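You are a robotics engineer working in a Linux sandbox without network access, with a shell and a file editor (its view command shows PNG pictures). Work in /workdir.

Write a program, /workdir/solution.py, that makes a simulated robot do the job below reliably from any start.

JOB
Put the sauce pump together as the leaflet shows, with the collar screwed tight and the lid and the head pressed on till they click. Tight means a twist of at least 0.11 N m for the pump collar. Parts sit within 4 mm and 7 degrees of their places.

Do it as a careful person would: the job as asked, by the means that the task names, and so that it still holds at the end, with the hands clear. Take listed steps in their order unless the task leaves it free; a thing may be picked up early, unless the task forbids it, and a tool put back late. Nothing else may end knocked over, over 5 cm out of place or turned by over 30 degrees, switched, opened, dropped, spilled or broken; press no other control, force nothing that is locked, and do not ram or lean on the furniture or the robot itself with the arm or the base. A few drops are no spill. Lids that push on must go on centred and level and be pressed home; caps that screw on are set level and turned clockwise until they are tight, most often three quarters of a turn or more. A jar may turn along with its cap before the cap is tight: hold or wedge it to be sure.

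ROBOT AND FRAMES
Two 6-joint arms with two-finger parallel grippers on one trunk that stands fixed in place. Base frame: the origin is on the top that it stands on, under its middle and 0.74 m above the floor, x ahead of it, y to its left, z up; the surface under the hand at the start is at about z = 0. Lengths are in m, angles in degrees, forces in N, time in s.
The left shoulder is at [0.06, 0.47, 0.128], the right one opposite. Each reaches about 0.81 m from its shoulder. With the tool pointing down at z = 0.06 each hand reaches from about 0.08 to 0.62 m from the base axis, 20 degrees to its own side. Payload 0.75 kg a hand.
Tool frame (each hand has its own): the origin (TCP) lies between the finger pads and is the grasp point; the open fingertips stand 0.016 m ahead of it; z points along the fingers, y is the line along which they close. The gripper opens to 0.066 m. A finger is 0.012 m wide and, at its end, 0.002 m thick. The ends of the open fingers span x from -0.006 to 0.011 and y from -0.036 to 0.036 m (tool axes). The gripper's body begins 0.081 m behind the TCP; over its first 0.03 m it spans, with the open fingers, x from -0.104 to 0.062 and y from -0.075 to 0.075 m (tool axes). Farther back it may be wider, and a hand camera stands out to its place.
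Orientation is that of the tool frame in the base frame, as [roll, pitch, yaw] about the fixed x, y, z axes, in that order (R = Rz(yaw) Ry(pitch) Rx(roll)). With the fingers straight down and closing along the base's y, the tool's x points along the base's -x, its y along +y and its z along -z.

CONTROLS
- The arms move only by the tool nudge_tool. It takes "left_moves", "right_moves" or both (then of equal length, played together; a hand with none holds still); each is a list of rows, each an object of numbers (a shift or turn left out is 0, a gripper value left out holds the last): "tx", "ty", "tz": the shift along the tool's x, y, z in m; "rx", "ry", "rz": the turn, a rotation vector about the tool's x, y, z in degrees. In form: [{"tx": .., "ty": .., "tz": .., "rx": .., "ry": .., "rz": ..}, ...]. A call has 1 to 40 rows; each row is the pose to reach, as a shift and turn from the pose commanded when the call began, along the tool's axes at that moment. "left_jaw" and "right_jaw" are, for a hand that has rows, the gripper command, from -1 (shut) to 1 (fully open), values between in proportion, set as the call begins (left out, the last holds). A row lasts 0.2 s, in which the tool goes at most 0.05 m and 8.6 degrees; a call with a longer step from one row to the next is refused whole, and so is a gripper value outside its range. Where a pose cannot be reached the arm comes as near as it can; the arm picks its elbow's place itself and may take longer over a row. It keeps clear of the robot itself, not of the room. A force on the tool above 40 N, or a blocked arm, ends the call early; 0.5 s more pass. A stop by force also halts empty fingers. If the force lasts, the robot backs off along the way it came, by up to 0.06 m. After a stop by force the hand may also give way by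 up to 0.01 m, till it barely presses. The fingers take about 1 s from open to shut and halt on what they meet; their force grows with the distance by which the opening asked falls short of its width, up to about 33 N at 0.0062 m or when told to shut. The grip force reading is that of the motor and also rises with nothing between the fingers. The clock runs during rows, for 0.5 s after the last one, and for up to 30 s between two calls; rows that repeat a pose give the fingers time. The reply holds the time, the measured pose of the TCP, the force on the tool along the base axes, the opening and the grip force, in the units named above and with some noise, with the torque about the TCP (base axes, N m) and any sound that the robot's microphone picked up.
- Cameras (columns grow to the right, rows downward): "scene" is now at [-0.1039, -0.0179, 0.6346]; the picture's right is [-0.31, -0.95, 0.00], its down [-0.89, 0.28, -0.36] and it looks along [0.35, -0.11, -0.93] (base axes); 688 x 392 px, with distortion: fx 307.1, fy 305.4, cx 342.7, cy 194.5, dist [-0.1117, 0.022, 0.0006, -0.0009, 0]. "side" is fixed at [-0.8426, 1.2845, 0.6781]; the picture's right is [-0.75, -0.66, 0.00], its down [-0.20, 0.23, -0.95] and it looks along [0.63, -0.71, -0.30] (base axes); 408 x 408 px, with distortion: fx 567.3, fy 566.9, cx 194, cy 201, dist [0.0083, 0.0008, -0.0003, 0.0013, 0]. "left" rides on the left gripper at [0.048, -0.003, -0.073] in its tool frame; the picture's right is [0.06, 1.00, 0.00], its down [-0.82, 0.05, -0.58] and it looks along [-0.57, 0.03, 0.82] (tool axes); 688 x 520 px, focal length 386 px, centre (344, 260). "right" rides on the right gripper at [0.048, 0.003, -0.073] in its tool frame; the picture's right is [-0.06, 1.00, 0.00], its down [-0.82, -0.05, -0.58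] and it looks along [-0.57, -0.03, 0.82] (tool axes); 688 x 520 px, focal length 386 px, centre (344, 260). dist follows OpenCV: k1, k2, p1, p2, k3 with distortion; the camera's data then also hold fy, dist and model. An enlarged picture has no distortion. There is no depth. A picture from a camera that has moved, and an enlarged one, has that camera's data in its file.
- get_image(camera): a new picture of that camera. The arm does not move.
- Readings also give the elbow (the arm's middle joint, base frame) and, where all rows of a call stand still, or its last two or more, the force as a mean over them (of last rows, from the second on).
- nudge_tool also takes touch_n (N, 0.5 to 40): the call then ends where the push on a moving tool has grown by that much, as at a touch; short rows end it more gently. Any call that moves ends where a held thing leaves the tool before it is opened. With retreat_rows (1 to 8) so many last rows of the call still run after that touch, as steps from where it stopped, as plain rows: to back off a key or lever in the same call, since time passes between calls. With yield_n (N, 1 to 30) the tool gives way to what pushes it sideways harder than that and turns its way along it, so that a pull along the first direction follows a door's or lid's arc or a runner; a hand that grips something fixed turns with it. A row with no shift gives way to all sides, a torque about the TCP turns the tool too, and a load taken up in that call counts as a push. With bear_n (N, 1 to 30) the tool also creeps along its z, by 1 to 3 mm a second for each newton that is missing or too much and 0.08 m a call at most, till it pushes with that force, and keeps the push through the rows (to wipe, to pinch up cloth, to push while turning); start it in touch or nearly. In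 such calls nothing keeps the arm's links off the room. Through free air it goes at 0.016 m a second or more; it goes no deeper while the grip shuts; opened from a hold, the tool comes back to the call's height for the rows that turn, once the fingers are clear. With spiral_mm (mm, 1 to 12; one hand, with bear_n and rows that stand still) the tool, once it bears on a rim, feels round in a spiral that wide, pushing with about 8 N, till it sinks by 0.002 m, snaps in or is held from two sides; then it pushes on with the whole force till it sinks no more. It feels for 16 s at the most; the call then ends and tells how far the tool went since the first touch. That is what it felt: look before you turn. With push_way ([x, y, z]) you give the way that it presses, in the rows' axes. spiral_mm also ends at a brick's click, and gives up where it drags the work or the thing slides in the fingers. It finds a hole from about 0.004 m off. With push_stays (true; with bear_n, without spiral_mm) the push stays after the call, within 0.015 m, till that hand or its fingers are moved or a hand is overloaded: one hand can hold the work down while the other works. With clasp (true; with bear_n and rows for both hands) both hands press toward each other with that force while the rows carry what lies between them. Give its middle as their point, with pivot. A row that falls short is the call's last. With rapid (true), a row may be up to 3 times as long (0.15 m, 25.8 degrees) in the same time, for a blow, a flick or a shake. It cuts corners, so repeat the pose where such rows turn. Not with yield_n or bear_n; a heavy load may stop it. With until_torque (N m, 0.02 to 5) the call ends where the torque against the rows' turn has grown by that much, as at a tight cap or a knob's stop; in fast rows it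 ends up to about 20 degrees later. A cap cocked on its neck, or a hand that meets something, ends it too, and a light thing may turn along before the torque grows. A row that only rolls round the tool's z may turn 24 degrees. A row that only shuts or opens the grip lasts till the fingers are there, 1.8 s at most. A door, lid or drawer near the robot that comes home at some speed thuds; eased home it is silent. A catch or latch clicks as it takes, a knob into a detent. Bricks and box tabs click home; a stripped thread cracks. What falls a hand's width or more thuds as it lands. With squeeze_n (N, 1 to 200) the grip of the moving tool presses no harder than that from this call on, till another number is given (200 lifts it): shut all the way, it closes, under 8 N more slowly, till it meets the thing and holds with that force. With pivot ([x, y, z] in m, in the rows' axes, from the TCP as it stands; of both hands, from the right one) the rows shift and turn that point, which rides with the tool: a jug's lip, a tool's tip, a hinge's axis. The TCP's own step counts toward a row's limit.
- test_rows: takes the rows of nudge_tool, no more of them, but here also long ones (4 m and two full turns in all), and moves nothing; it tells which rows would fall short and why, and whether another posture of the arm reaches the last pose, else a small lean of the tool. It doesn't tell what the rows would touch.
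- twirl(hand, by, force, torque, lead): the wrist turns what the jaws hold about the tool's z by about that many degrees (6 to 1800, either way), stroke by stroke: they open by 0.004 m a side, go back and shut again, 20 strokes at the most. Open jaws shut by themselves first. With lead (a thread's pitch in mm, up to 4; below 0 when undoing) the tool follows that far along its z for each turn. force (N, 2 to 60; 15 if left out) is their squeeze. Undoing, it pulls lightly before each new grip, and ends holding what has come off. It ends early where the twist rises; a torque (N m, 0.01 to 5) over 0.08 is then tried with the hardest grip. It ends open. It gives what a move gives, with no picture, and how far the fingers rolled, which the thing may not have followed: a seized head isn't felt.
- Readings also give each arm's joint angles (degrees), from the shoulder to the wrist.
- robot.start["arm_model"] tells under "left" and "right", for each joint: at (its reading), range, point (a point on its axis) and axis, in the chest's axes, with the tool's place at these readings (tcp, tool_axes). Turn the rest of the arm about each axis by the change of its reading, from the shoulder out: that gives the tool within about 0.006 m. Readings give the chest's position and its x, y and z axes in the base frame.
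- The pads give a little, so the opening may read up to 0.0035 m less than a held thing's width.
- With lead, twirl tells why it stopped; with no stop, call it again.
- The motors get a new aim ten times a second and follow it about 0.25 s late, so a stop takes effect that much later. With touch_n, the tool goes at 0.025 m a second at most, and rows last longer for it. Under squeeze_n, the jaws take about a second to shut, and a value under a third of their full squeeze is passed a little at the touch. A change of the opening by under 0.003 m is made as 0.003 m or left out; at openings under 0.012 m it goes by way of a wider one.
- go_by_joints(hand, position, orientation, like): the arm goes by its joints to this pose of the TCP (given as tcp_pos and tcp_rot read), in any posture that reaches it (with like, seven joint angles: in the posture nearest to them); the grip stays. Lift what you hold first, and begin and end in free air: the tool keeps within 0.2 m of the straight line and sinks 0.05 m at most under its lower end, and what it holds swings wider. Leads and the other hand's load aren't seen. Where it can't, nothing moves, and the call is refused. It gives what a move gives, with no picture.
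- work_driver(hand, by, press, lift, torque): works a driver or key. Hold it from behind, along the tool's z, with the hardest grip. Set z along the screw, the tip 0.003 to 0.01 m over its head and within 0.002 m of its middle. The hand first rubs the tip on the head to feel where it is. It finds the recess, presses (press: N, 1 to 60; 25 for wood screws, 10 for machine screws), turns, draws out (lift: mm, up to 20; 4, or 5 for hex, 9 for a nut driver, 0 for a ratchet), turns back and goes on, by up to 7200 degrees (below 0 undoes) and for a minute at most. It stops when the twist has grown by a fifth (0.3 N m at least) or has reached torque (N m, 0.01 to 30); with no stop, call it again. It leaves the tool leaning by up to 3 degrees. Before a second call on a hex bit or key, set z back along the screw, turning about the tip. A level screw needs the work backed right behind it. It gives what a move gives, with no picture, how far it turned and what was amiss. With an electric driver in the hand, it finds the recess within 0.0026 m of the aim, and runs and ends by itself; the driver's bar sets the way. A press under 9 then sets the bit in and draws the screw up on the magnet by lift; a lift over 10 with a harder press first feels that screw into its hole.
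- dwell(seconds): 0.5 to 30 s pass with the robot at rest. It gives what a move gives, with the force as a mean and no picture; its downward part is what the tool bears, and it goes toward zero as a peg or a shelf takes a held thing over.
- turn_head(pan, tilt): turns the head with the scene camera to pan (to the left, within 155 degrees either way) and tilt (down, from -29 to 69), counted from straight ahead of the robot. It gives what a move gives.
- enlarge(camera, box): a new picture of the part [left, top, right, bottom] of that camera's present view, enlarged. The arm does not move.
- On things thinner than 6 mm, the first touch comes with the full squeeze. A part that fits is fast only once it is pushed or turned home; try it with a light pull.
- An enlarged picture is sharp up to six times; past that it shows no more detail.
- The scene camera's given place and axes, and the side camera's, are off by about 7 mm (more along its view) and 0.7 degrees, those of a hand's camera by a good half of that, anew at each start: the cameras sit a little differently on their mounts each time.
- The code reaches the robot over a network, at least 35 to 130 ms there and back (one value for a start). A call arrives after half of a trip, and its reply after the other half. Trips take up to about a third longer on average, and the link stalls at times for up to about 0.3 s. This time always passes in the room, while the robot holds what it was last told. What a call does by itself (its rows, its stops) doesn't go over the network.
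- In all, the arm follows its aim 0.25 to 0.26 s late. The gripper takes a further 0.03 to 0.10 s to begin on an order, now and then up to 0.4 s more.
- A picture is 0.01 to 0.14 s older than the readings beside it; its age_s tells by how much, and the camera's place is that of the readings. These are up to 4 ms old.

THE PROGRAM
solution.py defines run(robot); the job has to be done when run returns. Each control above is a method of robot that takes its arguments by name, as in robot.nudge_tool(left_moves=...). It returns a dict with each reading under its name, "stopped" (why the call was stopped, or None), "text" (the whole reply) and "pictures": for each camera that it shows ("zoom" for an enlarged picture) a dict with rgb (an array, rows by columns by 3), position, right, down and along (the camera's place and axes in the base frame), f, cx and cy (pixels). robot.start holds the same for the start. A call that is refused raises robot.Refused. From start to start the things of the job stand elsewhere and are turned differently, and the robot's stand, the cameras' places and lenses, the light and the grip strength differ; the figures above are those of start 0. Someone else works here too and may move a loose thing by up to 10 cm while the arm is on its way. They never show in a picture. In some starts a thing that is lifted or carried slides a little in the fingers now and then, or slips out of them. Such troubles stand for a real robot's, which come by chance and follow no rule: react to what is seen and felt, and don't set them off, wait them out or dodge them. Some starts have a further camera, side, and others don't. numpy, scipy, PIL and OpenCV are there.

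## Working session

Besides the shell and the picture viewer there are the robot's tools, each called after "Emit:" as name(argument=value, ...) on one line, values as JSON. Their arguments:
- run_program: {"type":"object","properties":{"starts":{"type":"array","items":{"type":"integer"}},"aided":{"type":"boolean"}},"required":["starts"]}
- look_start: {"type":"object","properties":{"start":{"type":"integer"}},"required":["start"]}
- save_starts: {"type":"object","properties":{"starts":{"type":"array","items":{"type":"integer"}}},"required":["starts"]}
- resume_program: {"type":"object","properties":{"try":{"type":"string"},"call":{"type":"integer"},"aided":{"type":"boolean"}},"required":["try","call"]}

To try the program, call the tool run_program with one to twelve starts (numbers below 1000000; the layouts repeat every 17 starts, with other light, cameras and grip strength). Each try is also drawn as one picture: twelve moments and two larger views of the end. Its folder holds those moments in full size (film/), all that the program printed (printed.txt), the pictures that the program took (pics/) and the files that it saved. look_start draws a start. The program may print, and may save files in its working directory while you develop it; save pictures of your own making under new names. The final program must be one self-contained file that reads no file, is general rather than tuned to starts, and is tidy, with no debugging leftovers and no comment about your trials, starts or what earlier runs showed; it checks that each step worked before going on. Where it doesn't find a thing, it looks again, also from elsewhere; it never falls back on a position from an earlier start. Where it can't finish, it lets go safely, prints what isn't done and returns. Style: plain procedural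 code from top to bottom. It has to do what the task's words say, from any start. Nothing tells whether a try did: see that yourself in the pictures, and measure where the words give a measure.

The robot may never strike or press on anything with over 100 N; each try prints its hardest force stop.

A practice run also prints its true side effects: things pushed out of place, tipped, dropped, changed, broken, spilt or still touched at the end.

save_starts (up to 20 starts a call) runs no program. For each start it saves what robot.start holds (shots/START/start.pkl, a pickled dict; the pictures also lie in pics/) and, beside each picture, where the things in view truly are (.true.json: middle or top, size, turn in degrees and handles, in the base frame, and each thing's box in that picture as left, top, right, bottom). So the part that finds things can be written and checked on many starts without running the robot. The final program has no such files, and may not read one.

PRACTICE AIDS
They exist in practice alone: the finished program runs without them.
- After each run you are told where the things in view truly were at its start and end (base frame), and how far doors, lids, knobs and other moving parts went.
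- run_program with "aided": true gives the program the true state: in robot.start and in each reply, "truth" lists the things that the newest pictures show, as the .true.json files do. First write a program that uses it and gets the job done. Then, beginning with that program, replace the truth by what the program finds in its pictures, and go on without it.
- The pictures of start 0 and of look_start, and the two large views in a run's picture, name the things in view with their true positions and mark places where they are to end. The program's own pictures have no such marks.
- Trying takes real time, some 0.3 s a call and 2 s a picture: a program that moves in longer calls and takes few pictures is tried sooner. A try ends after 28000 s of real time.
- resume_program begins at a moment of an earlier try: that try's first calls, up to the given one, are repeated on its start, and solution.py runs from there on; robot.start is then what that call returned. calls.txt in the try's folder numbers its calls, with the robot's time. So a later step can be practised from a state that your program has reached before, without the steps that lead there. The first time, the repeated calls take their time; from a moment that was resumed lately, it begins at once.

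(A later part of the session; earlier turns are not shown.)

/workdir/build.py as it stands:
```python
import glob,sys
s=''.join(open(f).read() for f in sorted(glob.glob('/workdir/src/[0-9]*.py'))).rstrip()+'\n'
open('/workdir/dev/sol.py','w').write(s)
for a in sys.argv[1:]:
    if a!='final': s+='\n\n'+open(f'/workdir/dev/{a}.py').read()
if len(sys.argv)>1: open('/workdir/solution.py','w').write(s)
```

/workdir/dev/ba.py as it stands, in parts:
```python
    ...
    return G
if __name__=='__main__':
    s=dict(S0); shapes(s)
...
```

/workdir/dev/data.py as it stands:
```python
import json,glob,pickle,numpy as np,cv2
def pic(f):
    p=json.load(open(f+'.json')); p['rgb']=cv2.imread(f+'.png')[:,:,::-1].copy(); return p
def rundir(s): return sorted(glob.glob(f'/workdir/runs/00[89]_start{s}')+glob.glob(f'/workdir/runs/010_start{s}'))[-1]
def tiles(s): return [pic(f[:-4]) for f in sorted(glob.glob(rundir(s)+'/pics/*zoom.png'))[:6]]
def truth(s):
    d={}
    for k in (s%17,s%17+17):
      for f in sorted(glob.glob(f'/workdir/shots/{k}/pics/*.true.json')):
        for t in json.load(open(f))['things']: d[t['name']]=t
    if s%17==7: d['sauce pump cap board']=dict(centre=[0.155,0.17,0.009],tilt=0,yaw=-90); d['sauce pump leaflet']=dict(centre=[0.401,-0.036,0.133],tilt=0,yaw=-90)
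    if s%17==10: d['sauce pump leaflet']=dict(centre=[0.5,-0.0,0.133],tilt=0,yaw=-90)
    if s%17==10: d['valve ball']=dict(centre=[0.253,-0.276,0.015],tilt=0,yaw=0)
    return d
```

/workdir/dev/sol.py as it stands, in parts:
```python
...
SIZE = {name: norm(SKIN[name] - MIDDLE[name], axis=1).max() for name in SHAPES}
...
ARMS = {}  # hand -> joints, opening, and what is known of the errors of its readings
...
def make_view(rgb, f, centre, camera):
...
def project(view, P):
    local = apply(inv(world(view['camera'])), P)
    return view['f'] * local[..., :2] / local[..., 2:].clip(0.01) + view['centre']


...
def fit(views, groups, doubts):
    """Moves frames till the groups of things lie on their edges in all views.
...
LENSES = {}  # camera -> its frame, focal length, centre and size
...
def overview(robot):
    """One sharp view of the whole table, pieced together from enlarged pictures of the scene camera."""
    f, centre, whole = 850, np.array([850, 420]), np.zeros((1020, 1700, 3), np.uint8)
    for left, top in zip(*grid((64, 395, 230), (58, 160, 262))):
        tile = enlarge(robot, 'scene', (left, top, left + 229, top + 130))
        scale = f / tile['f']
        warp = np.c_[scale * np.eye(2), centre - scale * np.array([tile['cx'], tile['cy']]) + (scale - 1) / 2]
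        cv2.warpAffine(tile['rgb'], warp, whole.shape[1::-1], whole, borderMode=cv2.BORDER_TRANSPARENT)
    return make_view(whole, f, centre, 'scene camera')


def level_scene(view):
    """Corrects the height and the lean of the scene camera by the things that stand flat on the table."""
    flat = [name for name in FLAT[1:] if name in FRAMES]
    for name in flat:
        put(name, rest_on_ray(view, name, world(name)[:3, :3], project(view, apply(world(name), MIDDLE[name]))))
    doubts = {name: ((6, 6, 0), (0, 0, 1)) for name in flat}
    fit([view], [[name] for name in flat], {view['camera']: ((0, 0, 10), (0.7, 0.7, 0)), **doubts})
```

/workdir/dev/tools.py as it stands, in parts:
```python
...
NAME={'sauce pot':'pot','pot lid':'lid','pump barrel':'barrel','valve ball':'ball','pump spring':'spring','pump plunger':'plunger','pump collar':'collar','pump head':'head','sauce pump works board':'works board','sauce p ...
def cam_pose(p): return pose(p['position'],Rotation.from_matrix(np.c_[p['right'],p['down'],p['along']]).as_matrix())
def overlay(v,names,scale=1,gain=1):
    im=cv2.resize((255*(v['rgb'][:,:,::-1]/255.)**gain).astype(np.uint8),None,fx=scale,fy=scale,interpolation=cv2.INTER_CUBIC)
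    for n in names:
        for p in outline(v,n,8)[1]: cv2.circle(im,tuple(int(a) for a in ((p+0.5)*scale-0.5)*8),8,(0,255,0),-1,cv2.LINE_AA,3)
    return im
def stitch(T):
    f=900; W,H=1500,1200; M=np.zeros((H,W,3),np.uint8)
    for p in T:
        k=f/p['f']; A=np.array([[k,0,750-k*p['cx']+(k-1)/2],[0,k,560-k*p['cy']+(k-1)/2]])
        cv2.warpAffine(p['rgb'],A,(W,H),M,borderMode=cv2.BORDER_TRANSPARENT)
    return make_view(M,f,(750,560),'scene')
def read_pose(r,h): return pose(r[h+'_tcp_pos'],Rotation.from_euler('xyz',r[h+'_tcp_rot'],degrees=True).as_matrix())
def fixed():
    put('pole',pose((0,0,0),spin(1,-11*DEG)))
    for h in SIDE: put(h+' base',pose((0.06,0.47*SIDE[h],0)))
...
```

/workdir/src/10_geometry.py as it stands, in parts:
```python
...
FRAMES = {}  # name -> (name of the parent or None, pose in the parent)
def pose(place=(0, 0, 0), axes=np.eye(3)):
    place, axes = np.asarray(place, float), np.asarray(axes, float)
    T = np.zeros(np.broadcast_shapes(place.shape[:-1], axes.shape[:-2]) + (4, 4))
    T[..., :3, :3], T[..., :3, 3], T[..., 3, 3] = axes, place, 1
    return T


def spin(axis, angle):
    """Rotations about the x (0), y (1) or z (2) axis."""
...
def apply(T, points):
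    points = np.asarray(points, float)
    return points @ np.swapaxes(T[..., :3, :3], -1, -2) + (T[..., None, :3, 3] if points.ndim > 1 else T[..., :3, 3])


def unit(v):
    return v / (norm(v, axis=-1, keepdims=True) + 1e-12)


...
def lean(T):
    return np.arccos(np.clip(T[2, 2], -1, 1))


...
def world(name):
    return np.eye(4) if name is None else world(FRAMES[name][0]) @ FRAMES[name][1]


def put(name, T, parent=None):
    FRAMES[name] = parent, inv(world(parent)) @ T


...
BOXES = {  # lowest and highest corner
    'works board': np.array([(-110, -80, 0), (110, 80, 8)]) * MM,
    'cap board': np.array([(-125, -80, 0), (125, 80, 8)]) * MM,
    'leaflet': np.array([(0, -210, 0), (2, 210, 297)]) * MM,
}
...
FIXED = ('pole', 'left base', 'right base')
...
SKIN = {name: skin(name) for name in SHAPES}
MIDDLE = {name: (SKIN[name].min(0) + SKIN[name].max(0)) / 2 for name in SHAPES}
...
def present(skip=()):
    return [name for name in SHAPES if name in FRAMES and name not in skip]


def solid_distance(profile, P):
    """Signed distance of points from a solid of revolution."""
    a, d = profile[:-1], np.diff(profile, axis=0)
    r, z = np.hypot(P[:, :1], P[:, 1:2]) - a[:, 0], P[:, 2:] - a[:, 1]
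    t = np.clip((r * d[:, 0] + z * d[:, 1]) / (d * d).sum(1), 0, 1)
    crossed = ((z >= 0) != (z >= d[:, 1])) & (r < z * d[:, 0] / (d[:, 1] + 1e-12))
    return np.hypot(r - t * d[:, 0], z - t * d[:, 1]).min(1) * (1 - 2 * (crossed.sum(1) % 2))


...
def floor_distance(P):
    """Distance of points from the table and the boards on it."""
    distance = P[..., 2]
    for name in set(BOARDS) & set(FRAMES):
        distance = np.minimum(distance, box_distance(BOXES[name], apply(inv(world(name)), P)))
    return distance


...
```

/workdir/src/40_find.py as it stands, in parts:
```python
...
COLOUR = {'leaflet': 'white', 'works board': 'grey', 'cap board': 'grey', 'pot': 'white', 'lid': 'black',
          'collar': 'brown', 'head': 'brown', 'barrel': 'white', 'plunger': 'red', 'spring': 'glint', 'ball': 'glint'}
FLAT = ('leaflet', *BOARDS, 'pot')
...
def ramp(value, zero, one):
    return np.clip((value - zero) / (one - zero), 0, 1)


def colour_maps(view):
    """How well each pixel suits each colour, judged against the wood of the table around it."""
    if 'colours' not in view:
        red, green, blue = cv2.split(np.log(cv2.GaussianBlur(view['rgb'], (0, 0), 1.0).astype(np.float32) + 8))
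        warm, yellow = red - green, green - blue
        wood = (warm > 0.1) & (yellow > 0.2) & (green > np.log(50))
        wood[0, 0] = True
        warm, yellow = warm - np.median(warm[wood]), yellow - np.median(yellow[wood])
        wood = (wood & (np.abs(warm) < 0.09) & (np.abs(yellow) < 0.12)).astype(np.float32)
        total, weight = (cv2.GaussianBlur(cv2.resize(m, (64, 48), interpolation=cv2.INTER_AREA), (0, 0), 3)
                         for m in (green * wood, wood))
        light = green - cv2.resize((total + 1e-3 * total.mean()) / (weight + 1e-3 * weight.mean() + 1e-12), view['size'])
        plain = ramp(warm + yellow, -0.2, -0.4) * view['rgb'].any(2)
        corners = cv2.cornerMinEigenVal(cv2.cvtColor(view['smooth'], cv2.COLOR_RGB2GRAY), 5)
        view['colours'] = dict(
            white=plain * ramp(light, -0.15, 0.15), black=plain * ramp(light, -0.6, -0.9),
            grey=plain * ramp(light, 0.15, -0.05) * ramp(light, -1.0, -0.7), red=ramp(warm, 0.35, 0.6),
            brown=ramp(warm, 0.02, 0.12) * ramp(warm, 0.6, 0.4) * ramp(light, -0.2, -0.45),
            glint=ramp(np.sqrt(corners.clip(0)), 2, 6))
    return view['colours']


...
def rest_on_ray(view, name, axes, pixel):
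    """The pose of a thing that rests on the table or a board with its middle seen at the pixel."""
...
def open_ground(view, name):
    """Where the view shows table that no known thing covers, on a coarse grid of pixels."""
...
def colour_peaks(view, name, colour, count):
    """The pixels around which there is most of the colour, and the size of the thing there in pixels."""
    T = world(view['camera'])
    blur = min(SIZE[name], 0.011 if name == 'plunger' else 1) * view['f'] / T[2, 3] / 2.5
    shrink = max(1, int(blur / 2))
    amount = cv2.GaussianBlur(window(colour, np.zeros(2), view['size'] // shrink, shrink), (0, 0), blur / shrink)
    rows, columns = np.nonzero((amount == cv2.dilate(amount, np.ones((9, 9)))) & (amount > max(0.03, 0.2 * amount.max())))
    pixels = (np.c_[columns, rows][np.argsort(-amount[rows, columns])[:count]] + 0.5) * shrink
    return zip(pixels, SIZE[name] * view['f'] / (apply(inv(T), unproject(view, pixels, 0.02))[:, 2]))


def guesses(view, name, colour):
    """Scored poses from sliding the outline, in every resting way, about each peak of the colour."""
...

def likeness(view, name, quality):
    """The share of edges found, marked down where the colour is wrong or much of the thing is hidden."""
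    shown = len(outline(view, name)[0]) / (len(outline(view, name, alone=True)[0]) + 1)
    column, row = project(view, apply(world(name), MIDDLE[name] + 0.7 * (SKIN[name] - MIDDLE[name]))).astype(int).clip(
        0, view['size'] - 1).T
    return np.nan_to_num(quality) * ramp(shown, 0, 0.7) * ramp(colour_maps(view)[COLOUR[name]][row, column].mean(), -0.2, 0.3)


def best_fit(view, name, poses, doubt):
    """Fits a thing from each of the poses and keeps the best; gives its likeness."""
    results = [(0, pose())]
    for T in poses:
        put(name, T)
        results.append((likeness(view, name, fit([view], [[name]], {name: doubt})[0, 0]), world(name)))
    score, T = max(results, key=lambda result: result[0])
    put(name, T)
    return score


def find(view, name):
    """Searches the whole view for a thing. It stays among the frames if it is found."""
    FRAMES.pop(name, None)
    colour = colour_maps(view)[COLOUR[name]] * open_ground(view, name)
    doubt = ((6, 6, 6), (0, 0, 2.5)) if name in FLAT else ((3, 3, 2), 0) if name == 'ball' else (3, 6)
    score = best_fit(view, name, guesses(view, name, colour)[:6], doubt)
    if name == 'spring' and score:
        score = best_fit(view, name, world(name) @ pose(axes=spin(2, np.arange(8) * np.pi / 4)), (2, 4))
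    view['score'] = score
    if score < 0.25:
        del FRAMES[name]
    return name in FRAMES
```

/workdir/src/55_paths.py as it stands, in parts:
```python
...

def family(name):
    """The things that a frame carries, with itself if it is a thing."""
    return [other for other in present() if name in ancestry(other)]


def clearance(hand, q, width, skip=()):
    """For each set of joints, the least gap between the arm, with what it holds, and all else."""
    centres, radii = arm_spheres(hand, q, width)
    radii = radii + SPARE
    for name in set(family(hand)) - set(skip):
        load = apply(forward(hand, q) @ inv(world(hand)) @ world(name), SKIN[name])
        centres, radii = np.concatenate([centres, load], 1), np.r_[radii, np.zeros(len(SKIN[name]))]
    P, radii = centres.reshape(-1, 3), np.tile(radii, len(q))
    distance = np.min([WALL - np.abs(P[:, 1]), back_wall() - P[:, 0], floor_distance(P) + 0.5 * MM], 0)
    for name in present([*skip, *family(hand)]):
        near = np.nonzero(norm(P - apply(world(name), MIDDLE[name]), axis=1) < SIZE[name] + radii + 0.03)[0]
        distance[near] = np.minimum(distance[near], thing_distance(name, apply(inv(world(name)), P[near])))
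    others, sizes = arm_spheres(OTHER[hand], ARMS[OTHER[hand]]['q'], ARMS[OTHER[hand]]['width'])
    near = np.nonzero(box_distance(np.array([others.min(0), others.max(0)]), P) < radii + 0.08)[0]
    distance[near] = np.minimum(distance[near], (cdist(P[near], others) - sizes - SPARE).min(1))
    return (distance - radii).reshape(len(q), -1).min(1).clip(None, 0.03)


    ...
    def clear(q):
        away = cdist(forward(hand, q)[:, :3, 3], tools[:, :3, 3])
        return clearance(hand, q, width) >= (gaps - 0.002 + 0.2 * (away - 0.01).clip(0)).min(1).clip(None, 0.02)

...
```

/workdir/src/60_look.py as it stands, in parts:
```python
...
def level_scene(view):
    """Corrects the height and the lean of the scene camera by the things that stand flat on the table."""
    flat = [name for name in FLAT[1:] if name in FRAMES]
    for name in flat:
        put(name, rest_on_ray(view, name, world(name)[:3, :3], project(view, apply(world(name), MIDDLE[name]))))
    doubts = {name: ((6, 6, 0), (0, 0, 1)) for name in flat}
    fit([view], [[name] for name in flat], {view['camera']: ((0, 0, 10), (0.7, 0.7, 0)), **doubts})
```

Emit:
run_program(starts=[34,36,37,38,40,41,42,43,48], aided=true)

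```text
start 34: the program ran to its end; ended at 8 s after 15 calls; force stops 0; side effects: none; picture: runs/014_start34/film.png
truly, at the start (base frame, m): sauce pot middle [0.213, -0.044, 0.059], turned -116.0 degrees; pump barrel middle [0.28, -0.217, 0.073], turned -38.0 degrees; pump spring middle [0.083, -0.262, 0.01], turned -89.0 degrees; pump plunger middle [0.19, -0.27, 0.058], turned -90.0 degrees; pot lid middle [0.354, 0.262, 0.025], turned 166.0 degrees; pump collar middle [0.214, 0.135, 0.026], turned -112.0 degrees; pump head middle [0.081, 0.163, 0.016], turned -26.0 degrees; label feeder middle [0.226, 0.64, 0.038], turned -90.0 degrees; sauce pump works board middle [0.24, -0.23, 0.017], turned -90.0 degrees; sauce pump cap board middle [0.255, 0.17, 0.009], turned -90.0 degrees
truly, at the end (base frame, m): sauce pot middle [0.213, -0.044, 0.059], turned -116.0 degrees; pump barrel middle [0.28, -0.217, 0.073], turned -38.0 degrees; valve ball middle [0.237, -0.319, 0.007], turned 14.0 degrees; pump spring middle [0.083, -0.262, 0.01], turned -89.0 degrees; pump plunger middle [0.19, -0.27, 0.058], turned -90.0 degrees; pot lid middle [0.354, 0.262, 0.025], turned 166.0 degrees; pump collar middle [0.214, 0.135, 0.026], turned -112.0 degrees; pump head middle [0.081, 0.163, 0.016], turned -26.0 degrees; sauce pump works board middle [0.24, -0.23, 0.017], turned -90.0 degrees; sauce pump cap board middle [0.255, 0.17, 0.009], turned -90.0 degrees; label feeder middle [0.226, 0.64, 0.038], turned -90.0 degrees; sauce pump leaflet middle [0.503, -0.043, 0.133], turned -89.0 degrees
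mount [array([  1.4,   0.9, -10.3]), array([ 2.2, -0.9, -8.8])]
6 6

start 36: the program ran to its end; ended at 8 s after 15 calls; force stops 0; side effects: none; picture: runs/014_start36/film.png
truly, at the start (base frame, m): sauce pot middle [0.183, -0.05, 0.059], turned -68.0 degrees; pump barrel middle [0.209, -0.176, 0.073], turned 159.0 degrees; valve ball middle [0.342, -0.293, 0.015], turned 113.0 degrees; pump spring middle [0.213, -0.348, 0.01], turned -178.0 degrees; pump plunger middle [0.19, -0.27, 0.058], turned -90.0 degrees; pot lid middle [0.298, 0.118, 0.028], turned 106.0 degrees; pump collar middle [0.163, 0.265, 0.023], turned 131.0 degrees; pump head middle [0.087, 0.176, 0.013], turned -131.0 degrees; sauce pump leaflet middle [0.502, -0.021, 0.133], turned -91.0 degrees; sauce pump cap board middle [0.255, 0.17, 0.009], turned -90.0 degrees; sauce pump works board middle [0.24, -0.23, 0.017], turned -90.0 degrees
truly, at the end (base frame, m): sauce pot middle [0.183, -0.05, 0.059], turned -68.0 degrees; pump barrel middle [0.209, -0.176, 0.073], turned 159.0 degrees; valve ball middle [0.342, -0.293, 0.015], turned 113.0 degrees; pump spring middle [0.213, -0.348, 0.01], turned -178.0 degrees; pump plunger middle [0.19, -0.27, 0.058], turned -90.0 degrees; pot lid middle [0.298, 0.118, 0.028], turned 106.0 degrees; pump collar middle [0.163, 0.265, 0.023], turned 131.0 degrees; pump head middle [0.087, 0.176, 0.013], turned -131.0 degrees; sauce pump works board middle [0.24, -0.23, 0.017], turned -90.0 degrees; sauce pump cap board middle [0.255, 0.17, 0.009], turned -90.0 degrees; label feeder middle [0.226, 0.64, 0.038], turned -90.0 degrees
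mount [array([ 1.1, -2.5,  5.6]), array([-2.5,  1.3, -8. ])]
6 9

start 37: the program ran to its end; ended at 9 s after 15 calls; force stops 0; side effects: none; picture: runs/014_start37/film.png
truly, at the start (base frame, m): sauce pot middle [0.202, -0.04, 0.059], turned -59.0 degrees; pump barrel middle [0.323, -0.07, 0.016], turned 179.0 degrees; valve ball middle [0.258, -0.201, 0.015], turned 40.0 degrees; pump spring middle [0.081, -0.273, 0.01], turned -90.0 degrees; pump plunger middle [0.19, -0.27, 0.058], turned -90.0 degrees; pot lid middle [0.321, 0.186, 0.028], turned -84.0 degrees; pump collar middle [0.22, 0.189, 0.026], turned -95.0 degrees; pump head middle [0.146, 0.326, 0.016], turned 78.0 degrees; sauce pump leaflet middle [0.501, 0.032, 0.133], turned -93.0 degrees; sauce pump works board middle [0.24, -0.23, 0.017], turned -90.0 degrees; sauce pump cap board middle [0.255, 0.17, 0.009], turned -90.0 degrees
truly, at the end (base frame, m): sauce pot middle [0.202, -0.04, 0.059], turned -59.0 degrees; pump barrel middle [0.323, -0.07, 0.016], turned 179.0 degrees; valve ball middle [0.258, -0.201, 0.015], turned 40.0 degrees; pump spring middle [0.081, -0.273, 0.01], turned -90.0 degrees; pump plunger middle [0.19, -0.27, 0.058], turned -90.0 degrees; pot lid middle [0.321, 0.186, 0.028], turned -84.0 degrees; pump collar middle [0.22, 0.189, 0.026], turned -95.0 degrees; pump head middle [0.146, 0.326, 0.016], turned 78.0 degrees; sauce pump works board middle [0.24, -0.23, 0.017], turned -90.0 degrees; sauce pump cap board middle [0.255, 0.17, 0.009], turned -90.0 degrees; label feeder middle [0.226, 0.64, 0.038], turned -90.0 degrees
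mount [array([-2.3,  1.6, -2.8]), array([-0.7, -0.9, -2.4])]
7 10

start 38: the program ran to its end; ended at 7 s after 15 calls; force stops 0; side effects: none; picture: runs/014_start38/film.png
truly, at the start (base frame, m): sauce pot middle [0.262, -0.002, 0.059], turned 104.0 degrees; pump barrel middle [0.275, -0.115, 0.032], turned 25.0 degrees; valve ball middle [0.172, -0.319, 0.015], turned 6.0 degrees; pump spring middle [0.369, -0.119, 0.01], turned 153.0 degrees; pump plunger middle [0.203, -0.303, 0.058], turned -85.0 degrees; pot lid middle [0.315, 0.17, 0.028], turned -90.0 degrees; pump collar middle [0.117, 0.206, 0.023], turned 130.0 degrees; pump head middle [0.185, 0.128, 0.024], turned -90.0 degrees; label feeder middle [0.226, 0.64, 0.038], turned -90.0 degrees; sauce pump works board middle [0.249, -0.258, 0.017], turned -85.0 degrees; sauce pump leaflet middle [0.501, -0.107, 0.133], turned -92.0 degrees; sauce pump cap board middle [0.255, 0.17, 0.009], turned -90.0 degrees
truly, at the end (base frame, m): sauce pot middle [0.262, -0.002, 0.059], turned 104.0 degrees; pump barrel middle [0.275, -0.115, 0.032], turned 25.0 degrees; valve ball middle [0.172, -0.319, 0.015], turned 6.0 degrees; pump spring middle [0.369, -0.119, 0.01], turned 153.0 degrees; pump plunger middle [0.203, -0.303, 0.058], turned -85.0 degrees; pot lid middle [0.315, 0.17, 0.028], turned -90.0 degrees; pump collar middle [0.117, 0.206, 0.023], turned 130.0 degrees; pump head middle [0.185, 0.128, 0.024], turned -90.0 degrees; sauce pump works board middle [0.249, -0.258, 0.017], turned -85.0 degrees; sauce pump cap board middle [0.255, 0.17, 0.009], turned -90.0 degrees; label feeder middle [0.226, 0.64, 0.038], turned -90.0 degrees; sauce pump leaflet middle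 [0.501, -0.107, 0.133], turned -92.0 degrees
mount [array([-1.3, -0.9,  6.8]), array([-0.2, -0.9, -3.1])]
7 9

start 40: the program ran to its end; ended at 9 s after 15 calls; force stops 0; side effects: none; picture: runs/014_start40/film.png
truly, at the start (base frame, m): sauce pot middle [0.219, -0.021, 0.059], turned -135.0 degrees; pump barrel middle [0.352, -0.196, 0.073], turned -164.0 degrees; valve ball middle [0.157, -0.317, 0.015], turned -111.0 degrees; pump spring middle [0.24, -0.316, 0.046], turned -35.0 degrees; pump plunger middle [0.204, -0.297, 0.058], turned -97.0 degrees; pot lid middle [0.293, 0.164, 0.028], turned -34.0 degrees; pump collar middle [0.161, 0.258, 0.024], turned 22.0 degrees; pump head middle [0.125, 0.142, 0.024], turned -108.0 degrees; sauce pump leaflet middle [0.502, -0.031, 0.133], turned -90.0 degrees; sauce pump cap board middle [0.255, 0.17, 0.009], turned -90.0 degrees; sauce pump works board middle [0.259, -0.263, 0.017], turned -97.0 degrees
truly, at the end (base frame, m): sauce pot middle [0.219, -0.021, 0.059], turned -135.0 degrees; pump barrel middle [0.352, -0.196, 0.073], turned -164.0 degrees; valve ball middle [0.157, -0.317, 0.015], turned -111.0 degrees; pump spring middle [0.24, -0.316, 0.046], turned -35.0 degrees; pump plunger middle [0.204, -0.297, 0.058], turned -97.0 degrees; pot lid middle [0.293, 0.164, 0.028], turned -34.0 degrees; pump collar middle [0.161, 0.258, 0.024], turned 22.0 degrees; pump head middle [0.125, 0.142, 0.024], turned -108.0 degrees; sauce pump works board middle [0.259, -0.263, 0.017], turned -97.0 degrees; sauce pump cap board middle [0.255, 0.17, 0.009], turned -90.0 degrees; label feeder middle [0.226, 0.64, 0.038], turned -90.0 degrees; sauce pump leaflet middle [0.502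, -0.031, 0.133], turned -90.0 degrees
mount [array([ 3.7, -0.6, -4.1]), array([-1.1,  1.4,  0.2])]
9 11

start 41: the program ran to its end; ended at 6 s after 15 calls; force stops 0; side effects: none; picture: runs/014_start41/film.png
truly, at the start (base frame, m): sauce pot middle [0.157, -0.035, 0.059], turned -39.0 degrees; pump barrel middle [0.246, -0.385, 0.016], turned 2.0 degrees; valve ball middle [0.157, -0.22, 0.015], turned -104.0 degrees; pump spring middle [-0.014, -0.137, 0.01], turned -107.0 degrees; pump plunger middle [0.09, -0.27, 0.058], turned -90.0 degrees; pot lid middle [0.197, 0.249, 0.028], turned 92.0 degrees; pump collar middle [0.037, 0.249, 0.023], turned -170.0 degrees; pump head middle [0.083, 0.119, 0.024], turned -164.0 degrees; sauce pump works board middle [0.14, -0.23, 0.017], turned -90.0 degrees; label feeder middle [0.126, 0.64, 0.038], turned -90.0 degrees; sauce pump leaflet middle [0.401, -0.036, 0.133], turned -90.0 degrees
truly, at the end (base frame, m): sauce pot middle [0.157, -0.035, 0.059], turned -39.0 degrees; pump barrel middle [0.246, -0.385, 0.016], turned 2.0 degrees; valve ball middle [0.157, -0.22, 0.015], turned -104.0 degrees; pump spring middle [-0.014, -0.137, 0.01], turned -107.0 degrees; pump plunger middle [0.09, -0.27, 0.058], turned -90.0 degrees; pot lid middle [0.197, 0.249, 0.028], turned 92.0 degrees; pump collar middle [0.037, 0.249, 0.023], turned -170.0 degrees; pump head middle [0.083, 0.119, 0.024], turned -164.0 degrees; sauce pump works board middle [0.14, -0.23, 0.017], turned -90.0 degrees; sauce pump cap board middle [0.155, 0.17, 0.009], turned -90.0 degrees; label feeder middle [0.126, 0.64, 0.038], turned -90.0 degrees; sauce pump leaflet middle [0.401, -0.036, 0.133], turned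 -90.0 degrees
mount [array([ 1.1, -2.7, -2.7]), array([-0.2,  4.4, -8. ])]
7 8

start 42: the program ran to its end; ended at 9 s after 15 calls; force stops 0; side effects: none; picture: runs/014_start42/film.png
truly, at the start (base frame, m): sauce pot middle [0.166, -0.043, 0.059], turned -171.0 degrees; pump barrel middle [0.318, -0.284, 0.073], turned -44.0 degrees; valve ball middle [0.233, -0.163, 0.015], turned 172.0 degrees; pump spring middle [0.295, -0.104, 0.01], turned -174.0 degrees; pump plunger middle [0.173, -0.26, 0.058], turned -94.0 degrees; pot lid middle [0.285, 0.228, 0.028], turned 10.0 degrees; pump collar middle [0.153, 0.258, 0.023], turned -44.0 degrees; pump head middle [0.128, 0.162, 0.024], turned -69.0 degrees; sauce pump leaflet middle [0.503, -0.015, 0.133], turned -89.0 degrees; sauce pump cap board middle [0.251, 0.156, 0.009], turned -95.0 degrees; sauce pump works board middle [0.226, -0.223, 0.017], turned -94.0 degrees
truly, at the end (base frame, m): sauce pot middle [0.166, -0.043, 0.059], turned -171.0 degrees; pump barrel middle [0.318, -0.284, 0.073], turned -44.0 degrees; valve ball middle [0.233, -0.163, 0.015], turned 172.0 degrees; pump spring middle [0.295, -0.104, 0.01], turned -174.0 degrees; pump plunger middle [0.173, -0.26, 0.058], turned -94.0 degrees; pot lid middle [0.285, 0.228, 0.028], turned 10.0 degrees; pump collar middle [0.153, 0.258, 0.023], turned -44.0 degrees; pump head middle [0.128, 0.162, 0.024], turned -69.0 degrees; sauce pump works board middle [0.226, -0.223, 0.017], turned -94.0 degrees; sauce pump cap board middle [0.251, 0.156, 0.009], turned -95.0 degrees; label feeder middle [0.226, 0.64, 0.038], turned -90.0 degrees
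mount [array([ 1.4, -0.2,  2.3]), array([ 1. ,  2.2, -1.9])]
7 9

start 43: the program ran to its end; ended at 6 s after 15 calls; force stops 0; side effects: none; picture: runs/014_start43/film.png
truly, at the start (base frame, m): sauce pot middle [0.184, -0.05, 0.059], turned 75.0 degrees; pump barrel middle [0.371, -0.384, 0.016], turned 20.0 degrees; valve ball middle [0.09, -0.221, 0.007], turned 25.0 degrees; pump spring middle [0.152, -0.174, 0.046], turned -57.0 degrees; pump plunger middle [0.19, -0.27, 0.058], turned -90.0 degrees; pot lid middle [0.315, 0.17, 0.028], turned -90.0 degrees; pump collar middle [0.137, 0.207, 0.026], turned -62.0 degrees; pump head middle [0.126, 0.116, 0.024], turned -79.0 degrees; label feeder middle [0.226, 0.64, 0.038], turned -90.0 degrees; sauce pump works board middle [0.24, -0.23, 0.017], turned -90.0 degrees; sauce pump cap board middle [0.255, 0.17, 0.009], turned -90.0 degrees; sauce pump leaflet middle [0.497, -0.049, 0.133], turned -90.0 degrees
truly, at the end (base frame, m): sauce pot middle [0.184, -0.05, 0.059], turned 75.0 degrees; pump barrel middle [0.371, -0.384, 0.016], turned 20.0 degrees; valve ball middle [0.09, -0.221, 0.007], turned 25.0 degrees; pump spring middle [0.152, -0.174, 0.046], turned -57.0 degrees; pump plunger middle [0.19, -0.27, 0.058], turned -90.0 degrees; pot lid middle [0.315, 0.17, 0.028], turned -90.0 degrees; pump collar middle [0.137, 0.207, 0.026], turned -62.0 degrees; pump head middle [0.126, 0.116, 0.024], turned -79.0 degrees; sauce pump works board middle [0.24, -0.23, 0.017], turned -90.0 degrees; sauce pump cap board middle [0.255, 0.17, 0.009], turned -90.0 degrees; label feeder middle [0.226, 0.64, 0.038], turned -90.0 degrees; sauce pump leaflet middle [0.497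, -0.049, 0.133], turned -90.0 degrees
mount [array([ 3.1,  0.2, -3.1]), array([-1.1,  2.5,  2.7])]
7 9

start 48: the program ran to its end; ended at 7 s after 15 calls; force stops 0; side effects: none; picture: runs/014_start48/film.png
truly, at the start (base frame, m): sauce pot middle [0.181, -0.052, 0.059], turned -4.0 degrees; pump barrel middle [0.137, -0.206, 0.073], turned 117.0 degrees; valve ball middle [0.005, -0.272, 0.007], turned -119.0 degrees; pump spring middle [0.373, -0.353, 0.01], turned -175.0 degrees; pump plunger middle [0.19, -0.27, 0.058], turned -90.0 degrees; pot lid middle [0.305, 0.195, 0.028], turned 16.0 degrees; pump collar middle [0.189, 0.211, 0.026], turned -87.0 degrees; pump head middle [0.098, 0.221, 0.018], turned -98.0 degrees; label feeder middle [0.226, 0.64, 0.038], turned -90.0 degrees; sauce pump cap board middle [0.251, 0.172, 0.009], turned -87.0 degrees; sauce pump works board middle [0.24, -0.23, 0.017], turned -90.0 degrees
truly, at the end (base frame, m): sauce pot middle [0.181, -0.052, 0.059], turned -4.0 degrees; pump barrel middle [0.137, -0.206, 0.073], turned 117.0 degrees; valve ball middle [0.005, -0.272, 0.007], turned -119.0 degrees; pump spring middle [0.373, -0.353, 0.01], turned -175.0 degrees; pump plunger middle [0.19, -0.27, 0.058], turned -90.0 degrees; pot lid middle [0.305, 0.195, 0.028], turned 16.0 degrees; pump collar middle [0.189, 0.211, 0.026], turned -87.0 degrees; pump head middle [0.098, 0.221, 0.018], turned -98.0 degrees; sauce pump works board middle [0.24, -0.23, 0.017], turned -90.0 degrees; sauce pump cap board middle [0.251, 0.172, 0.009], turned -87.0 degrees; label feeder middle [0.226, 0.64, 0.038], turned -90.0 degrees; sauce pump leaflet middle [0.495, -0.03, 0.133], turned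 -90.0 degrees
mount [array([-0. , -3. ,  0.8]), array([-2.7,  2.3, -5.4])]
6 10
```

```bash
cd /workdir && python3 - <<'EOF'
s=open('/workdir/src/40_find.py').read()
a=s.index("def best_fit(")
s=s[:a]+'''def lower_to_floor(view, name):
    """Slides a thing along its line of sight till it rests on the table or a board."""
    T = world(name)
    ray = unit(apply(T, MIDDLE[name]) - world(view['camera'])[:3, 3])
    for _ in range(3):
        T = pose(ray * floor_distance(apply(T, SKIN[name])).min()) @ T
    put(name, T)


def best_fit(view, name, poses, doubt):
    """Fits a thing from each of the poses and keeps the best; gives its likeness."""
    results = [(0, pose())]
    for T in poses:
        put(name, T)
        quality = fit([view], [family(name)], {name: doubt})[0, 0]
        results.append((likeness(view, name, quality), world(name)))
    score, T = max(results, key=lambda result: result[0])
    put(name, T)
    return score


def find(view, name):
    """Searches the whole view for a thing. It stays among the frames, with what it carries, if it is found."""
    carried = {other: FRAMES.pop(other) for other in family(name)[1:]}
    FRAMES.pop(name, None)
    poses = guesses(view, name, colour_maps(view)[COLOUR[name]] * open_ground(view, name))[:6]
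    FRAMES.update(carried)
    score = best_fit(view, name, poses, ((6, 6, 6), (0, 0, 2.5)) if name in FLAT else (3, 0 if name == 'ball' else 6))
    if name == 'spring' and score:
        score = best_fit(view, name, world(name) @ pose(axes=spin(2, np.arange(8) * np.pi / 4)), (2, 4))
    if name not in FLAT and score:
        lower_to_floor(view, name)
        score = best_fit(view, name, [world(name)], ((1, 1, 0.3), 0 if name == 'ball' else 3))
    if score < 0.25:
        for other in family(name):
            del FRAMES[other]
    return score


'''
s=s.replace("""    return np.nan_to_num(quality) * ramp(shown, 0, 0.7) * ramp(""","""    return np.nan_to_num(quality) * ramp(shown, 0, 0.7) * ramp(""")
open('/workdir/src/40_find.py','w').write(s)
s=open('/workdir/src/55_paths.py').read()
a=s.index("def family"); b=s.index("def clearance")
f=s[a:b]; open('/workdir/src/55_paths.py','w').write(s[:a]+s[b:])
s=open('/workdir/src/10_geometry.py').read()
s=s.replace("def solid_distance(",f+"def solid_distance(")
open('/workdir/src/10_geometry.py','w').write(s)
EOF
python3 build.py && cat > dev/t3.py <<'EOF'
from tools import *
import time,pickle
def true_pose_err(n,t):
    T=world(n); c=apply(T,{'head':np.array([0.0245,0,0.0155])}.get(n,MIDDLE[n])); return (c-t['centre'])*1000, np.degrees(lean(T))
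def load(s):
    FRAMES.clear(); ARMS.clear(); d=glob.glob(f'/workdir/runs/014_start{s}')
    if d:
        F,A,L=pickle.load(open(d[0]+'/state.pkl','rb')); FRAMES.update(F); ARMS.update(A); LENSES.update(L)
        return make_view(cv2.imread(d[0]+'/mosaic.png')[:,:,::-1].copy(),850,(850,420),'scene camera')
    T=tiles(s); put('scene camera',cam_pose(T[0])); fixed(); return stitch(T)
if __name__=='__main__':
  for s in map(int,sys.argv[1:]):
    v=load(s); tr={NAME[k]:v for k,v in truth(s).items() if k in NAME}
    out=[]; t0=time.time(); off=0
    for n in COLOUR:
        sc=find(v,n); ok=n in FRAMES
        if n=='pot' and ok:
            level_scene(v); off=true_pose_err('pot',tr['pot'])[0]*[1,1,0]
        if not ok: out.append('%s MISSING %.2f'%(n,sc)); continue
        e,l=true_pose_err(n,tr[n]); e=e-off; l0=tr[n]['tilt']
        bad=(norm(e[:2])>(40 if n in BOXES else 7) or abs(e[2])>4 or min(abs(l-l0),abs(180-l-l0) if n=='spring' else 99)>5) and n not in BOXES or (n in BOXES and norm(e[:2])>20)
        out.append('%s %.2f'%(n[:3],sc)+(' BAD %s %.0f/%d'%(e.round(),l,l0) if bad else ''))
    print(s,'%.0fs'%(time.time()-t0),' '.join(out),flush=True)
    cv2.imwrite(f'/workdir/tmp/f{s}.png',overlay(v,present(FIXED)))
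EOF
sed -i "s/(750,560),'scene')/(750,560),'scene camera')/" dev/tools.py
(python3 dev/t3.py 34 36 37 38 40 41 42 43 48 & python3 dev/t3.py 1 5 10 11 12 13 15 16; wait)
```

```text
34 4s lea 0.91 wor 0.68 cap 0.70 pot 0.67 lid 0.73 col 0.69 hea 0.61 bar 0.72 plu 0.51 spr 0.36 ball MISSING 0.20
36 4s lea 0.97 BAD [-22.  -1. -12.] 30/0 wor 0.66 cap 0.66 pot 0.72 lid 0.68 col 0.73 hea 0.56 bar 0.74 plu 0.49 spr 0.38 bal 0.47
37 4s lea 0.68 BAD [-32.  -9.   9.] 30/0 wor 0.60 cap 0.44 BAD [  -4. -400.    1.] 0/0 pot 0.68 lid 0.67 BAD [ 5.  3. -8.] 0/0 col 0.67 BAD [ 3.  3. -8.] 1/0 hea 0.67 bar 0.69 plu 0.55 spr 0.40 bal 0.53 BAD [-45. 331.  -8.] 0/0
38 4s lea 0.92 BAD [-20.   5.   8.] 30/0 wor 0.66 cap 0.65 pot 0.56 lid 0.67 col 0.41 hea 0.74 bar 0.75 plu 0.48 spr 0.41 bal 0.47
40 4s lea 0.81 BAD [-23.   9.  -1.] 30/0 wor 0.64 cap 0.52 BAD [  19. -426.   -7.] 0/0 pot 0.70 lid 0.65 BAD [ 4.  3. -8.] 1/0 col 0.70 hea 0.73 BAD [ 1.  2. -9.] 1/0 bar 0.71 plu 0.50 spr 0.45 bal 0.53 BAD [ 55. 447.  -8.] 0/0
41 4s lea 0.88 BAD [-25.  -3.  -9.] 30/0 wor 0.67 cap 0.62 pot 0.72 lid 0.74 col 0.76 hea 0.75 bar 0.76 plu 0.55 spr 0.43 bal 0.58
42 4s lea 0.90 wor 0.64 cap 0.65 pot 0.71 lid 0.73 col 0.67 hea 0.73 bar 0.69 plu 0.50 spr 0.40 bal 0.49
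43 4s lea 0.87 wor 0.61 cap 0.62 pot 0.62 lid 0.67 col 0.66 hea 0.76 bar 0.72 plu 0.50 spr 0.49 bal 0.42
48 4s lea 0.96 BAD [-24.   1.  -3.] 30/0 wor 0.58 cap 0.56 BAD [   1. -403.   -8.] 0/0 pot 0.64 lid 0.66 BAD [ 4.  4. -8.] 1/0 col 0.62 BAD [ 2.  4. -8.] 1/0 hea 0.80 BAD [-1.  3. -5.] 10/14 bar 0.74 plu 0.36 spr 0.35 bal 0.47 BAD [205. 402.  -1.] 0/14Traceback (most recent call last):
  File "/workdir/dev/t3.py", line 13, in <module>
    v=load(s); tr={NAME[k]:v for k,v in truth(s).items() if k in NAME}
  File "/workdir/dev/t3.py", line 10, in load
    T=tiles(s); put('scene camera',cam_pose(T[0])); fixed(); return stitch(T)
                                            ~^^^
IndexError: list index out of range
```

```bash
cd /workdir && ls runs/008_start1 runs/009_start10 runs/014_start34 | head -40; du -sh runs; mkdir -p keep && for d in runs/014_*; do mkdir -p keep/$(basename $d); cp $d/mosaic.png $d/state.pkl keep/$(basename $d)/; done
python3 - <<'EOF'
s=open('/workdir/src/40_find.py').read()
s=s.replace("def likeness(view, name, quality):","def likeness(view, name, quality, colour):")
s=s.replace("ramp(colour_maps(view)[COLOUR[name]][row, column].mean(), -0.2, 0.3)","ramp(colour[row, column].mean(), -0.1, 0.3)")
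s=s.replace("def best_fit(view, name, poses, doubt):","def best_fit(view, name, poses, doubt, colour):").replace("likeness(view, name, quality), world","likeness(view, name, quality, colour), world")
s=s.replace('''    poses = guesses(view, name, colour_maps(view)[COLOUR[name]] * open_ground(view, name))[:6]
''','''    colour = colour_maps(view)[COLOUR[name]] * open_ground(view, name)
    poses = guesses(view, name, colour)[:6]
''')
s=s.replace("(3, 0 if name == 'ball' else 6))","(3, 0 if name == 'ball' else 6), colour)").replace("np.pi / 4)), (2, 4))","np.pi / 4)), (2, 4), colour)").replace("0 if name == 'ball' else 3))","0 if name == 'ball' else 3), colour)")
open('/workdir/src/40_find.py','w').write(s)
EOF
sed -i 's#/workdir/runs/014_start#/workdir/keep/014_start#; s/norm(e\[:2\])>20/norm(e[:2])>40/' dev/t3.py; python3 build.py; python3 dev/t3.py 34 36 37 38 40 41 42 43 48
```

```text
runs/008_start1:
calls.txt
film
film.png
log.pkl
pics
printed.txt
solution.py

runs/009_start10:
calls.txt
film
film.png
log.pkl
pics
printed.txt
solution.py

runs/014_start34:
calls.txt
film
film.png
mosaic.png
pics
printed.txt
solution.py
state.pkl
811M	runs
34 4s lea 0.91 wor 0.68 cap 0.70 pot 0.67 lid 0.73 col 0.69 hea 0.61 bar 0.72 plu 0.46 spr 0.36 ball MISSING 0.17
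36 4s lea 0.97 wor 0.66 cap 0.66 pot 0.72 lid 0.67 col 0.72 hea 0.56 bar 0.74 plu 0.44 spr 0.38 bal 0.47
37 4s lea 0.68 wor 0.60 cap 0.44 BAD [  -4. -400.    1.] 0/0 pot 0.68 lid 0.67 BAD [ 5.  3. -8.] 0/0 col 0.67 BAD [ 3.  3. -8.] 1/0 hea 0.67 bar 0.69 plu 0.51 spr 0.40 bal 0.52 BAD [-45. 331.  -8.] 0/0
38 4s lea 0.92 wor 0.66 cap 0.65 pot 0.54 lid 0.67 col 0.33 hea 0.74 bar 0.75 plu 0.43 spr 0.41 bal 0.47
40 4s lea 0.81 wor 0.64 cap 0.52 BAD [  19. -426.   -7.] 0/0 pot 0.70 lid 0.65 BAD [ 4.  3. -8.] 1/0 col 0.69 hea 0.73 BAD [ 1.  2. -9.] 1/0 bar 0.71 plu 0.45 spr 0.45 bal 0.53 BAD [ 55. 447.  -8.] 0/0
41 4s lea 0.88 wor 0.67 cap 0.62 pot 0.72 lid 0.74 col 0.76 hea 0.75 bar 0.76 plu 0.50 spr 0.43 bal 0.58
42 4s lea 0.90 wor 0.64 cap 0.65 pot 0.71 lid 0.73 col 0.67 hea 0.73 bar 0.69 plu 0.45 spr 0.40 bal 0.49
43 4s lea 0.87 wor 0.61 cap 0.62 pot 0.62 lid 0.67 col 0.66 hea 0.76 bar 0.72 plu 0.45 spr 0.49 bal 0.42
48 4s lea 0.96 wor 0.58 cap 0.56 BAD [   1. -403.   -8.] 0/0 pot 0.64 lid 0.66 BAD [ 4.  4. -8.] 1/0 col 0.62 BAD [ 2.  4. -8.] 1/0 hea 0.80 BAD [-1.  3. -5.] 10/14 bar 0.74 plunger MISSING 0.21 spr 0.35 bal 0.47 BAD [205. 402.  -1.] 0/14
```

```bash
cd /workdir && sed -i "s#+glob.glob(f'/workdir/runs/010_start{s}')##" dev/data.py && python3 - <<'EOF'
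s=open('/workdir/src/40_find.py').read()
s=s.replace("'plunger': 'red'","'plunger': 'red or white'")
s=s.replace('''        view['colours'] = dict(
            white=plain * ramp(light, -0.15, 0.15), black=plain * ramp(light, -0.6, -0.9),
            grey=plain * ramp(light, 0.15, -0.05) * ramp(light, -1.0, -0.7), red=ramp(warm, 0.35, 0.6),
            brown=ramp(warm, 0.02, 0.12) * ramp(warm, 0.6, 0.4) * ramp(light, -0.2, -0.45),
            glint=ramp(np.sqrt(corners.clip(0)), 2, 6))
''','''        white = plain * ramp(light, -0.15, 0.15)
        view['colours'] = {
            'white': white, 'red or white': np.maximum(white, ramp(warm, 0.35, 0.6)),
            'black': plain * ramp(light, -0.6, -0.9), 'grey': plain * ramp(light, 0.15, -0.05) * ramp(light, -1.0, -0.7),
            'brown': ramp(warm, 0.02, 0.12) * ramp(warm, 0.6, 0.4) * ramp(light, -0.2, -0.45),
            'glint': ramp(np.sqrt(corners.clip(0)), 2, 6)}
''')
s=s.replace("blur = min(SIZE[name], 0.011 if name == 'plunger' else 1) * view['f'] / T[2, 3] / 2.5","blur = SIZE[name] * view['f'] / T[2, 3] / 2.5")
s=s.replace('''    """Slides a thing along its line of sight till it rests on the table or a board."""''','''    """Slides a thing along its line of sight till it rests on the table or, if it is small, on a board."""''')
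s=s.replace("T = pose(ray * floor_distance(apply(T, SKIN[name])).min()) @ T","P = apply(T, SKIN[name])\n        T = pose(ray * (P[:, 2] if name in FLAT else floor_distance(P)).min()) @ T")
s=s.replace('''    if name not in FLAT and score:
        lower_to_floor(view, name)
''','''    if name != 'leaflet':
        lower_to_floor(view, name)
    if name not in FLAT and score:
''')
open('/workdir/src/40_find.py','w').write(s)
s=open('/workdir/src/60_look.py').read()
s=s.replace('''    for name in flat:
        put(name, rest_on_ray(view, name, world(name)[:3, :3], project(view, apply(world(name), MIDDLE[name]))))
''','')
open('/workdir/src/60_look.py','w').write(s)
EOF
python3 build.py; (python3 dev/t3.py 34 36 37 38 40 41 42 43 48 & python3 dev/t3.py 1 5 10 11 12 13 15 16 >tmp/o; wait); cat tmp/o
```

```text
34 7s lea 0.91 wor 0.68 cap 0.70 pot 0.67 lid 0.73 col 0.68 hea 0.61 bar 0.72 plu 0.71 spr 0.36 ball MISSING 0.17
36 8s lea 0.97 wor 0.66 cap 0.66 pot 0.72 lid 0.68 col 0.73 hea 0.57 bar 0.73 plu 0.70 spr 0.39 bal 0.46
37 9s lea 0.89 wor 0.60 cap 0.65 pot 0.69 lid 0.70 col 0.71 hea 0.67 bar 0.69 plu 0.74 spr 0.39 BAD [-7. -1.  1.] 91/90 bal 0.42
38 8s lea 0.92 wor 0.66 cap 0.65 pot 0.54 lid 0.67 col 0.33 hea 0.75 bar 0.75 plu 0.69 spr 0.40 bal 0.47
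40 7s lea 0.82 wor 0.64 cap 0.74 pot 0.69 lid 0.70 col 0.68 hea 0.75 bar 0.71 plu 0.73 spr 0.45 bal 0.51
41 8s lea 0.88 wor 0.67 cap 0.63 pot 0.73 lid 0.74 col 0.75 hea 0.76 bar 0.76 plu 0.74 spr 0.43 bal 0.58
42 8s lea 0.90 wor 0.63 cap 0.65 pot 0.71 lid 0.73 col 0.67 hea 0.73 bar 0.69 plu 0.70 spr 0.40 bal 0.49
43 6s lea 0.87 wor 0.62 cap 0.63 pot 0.62 lid 0.67 col 0.66 hea 0.76 bar 0.72 plu 0.71 spr 0.49 BAD [ 4. -4.  0.] 7/0 bal 0.43
48 4s lea 0.96 wor 0.58 cap 0.66 pot 0.64 lid 0.70 col 0.67 hea 0.80 bar 0.74 plu 0.68 spr 0.31 BAD [-4.  3.  7.] 80/90 bal 0.47 BAD [201. 399.   7.] 0/14
1 5s lea 0.64 wor 0.64 cap 0.65 pot 0.65 lid 0.71 col 0.62 hea 0.71 bar 0.71 plu 0.69 spr 0.43 bal 0.43
5 7s lea 0.69 wor 0.62 cap 0.68 pot 0.65 lid 0.73 col 0.72 hea 0.78 bar 0.68 plu 0.28 BAD [-370.  431.  -47.] 89/0 spr 0.52 bal 0.52
10 7s lea 0.73 wor 0.71 cap 0.65 pot 0.64 lid 0.70 col 0.70 hea 0.65 bar 0.72 plu 0.73 spr 0.51 bal 0.45
11 7s lea 0.82 wor 0.63 cap 0.69 pot 0.53 lid 0.75 col 0.77 hea 0.79 bar 0.73 plu 0.73 spr 0.43 BAD [-5.  4.  6.] 97/90 bal 0.42
12 7s lea 0.80 wor 0.60 cap 0.57 pot 0.63 lid 0.74 col 0.69 hea 0.77 bar 0.68 plu 0.36 BAD [-357.  429.  -41.] 83/0 spr 0.53 bal 0.52 BAD [  66. -109.   -1.] 0/0
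13 8s lea 0.82 wor 0.54 cap 0.57 pot 0.73 lid 0.76 col 0.71 hea 0.78 bar 0.76 plu 0.73 spr 0.49 bal 0.58
15 7s lea 0.47 wor 0.60 cap 0.69 pot 0.61 lid 0.77 col 0.76 hea 0.77 bar 0.73 plu 0.73 spr 0.52 bal 0.42
16 8s lea 0.82 wor 0.56 cap 0.58 pot 0.63 lid 0.73 col 0.75 hea 0.75 bar 0.74 plunger MISSING 0.18 spr 0.45 bal 0.56
```

```bash
cd /workdir && python3 -c "
import cv2,numpy as np
a=cv2.imread('tmp/f48.png'); b=cv2.imread('tmp/f12.png')
cv2.imwrite('tmp/a.png',np.vstack([a[100:1000,200:1600],b[380:980,50:1450]]))"
```

```text
(no output)
```

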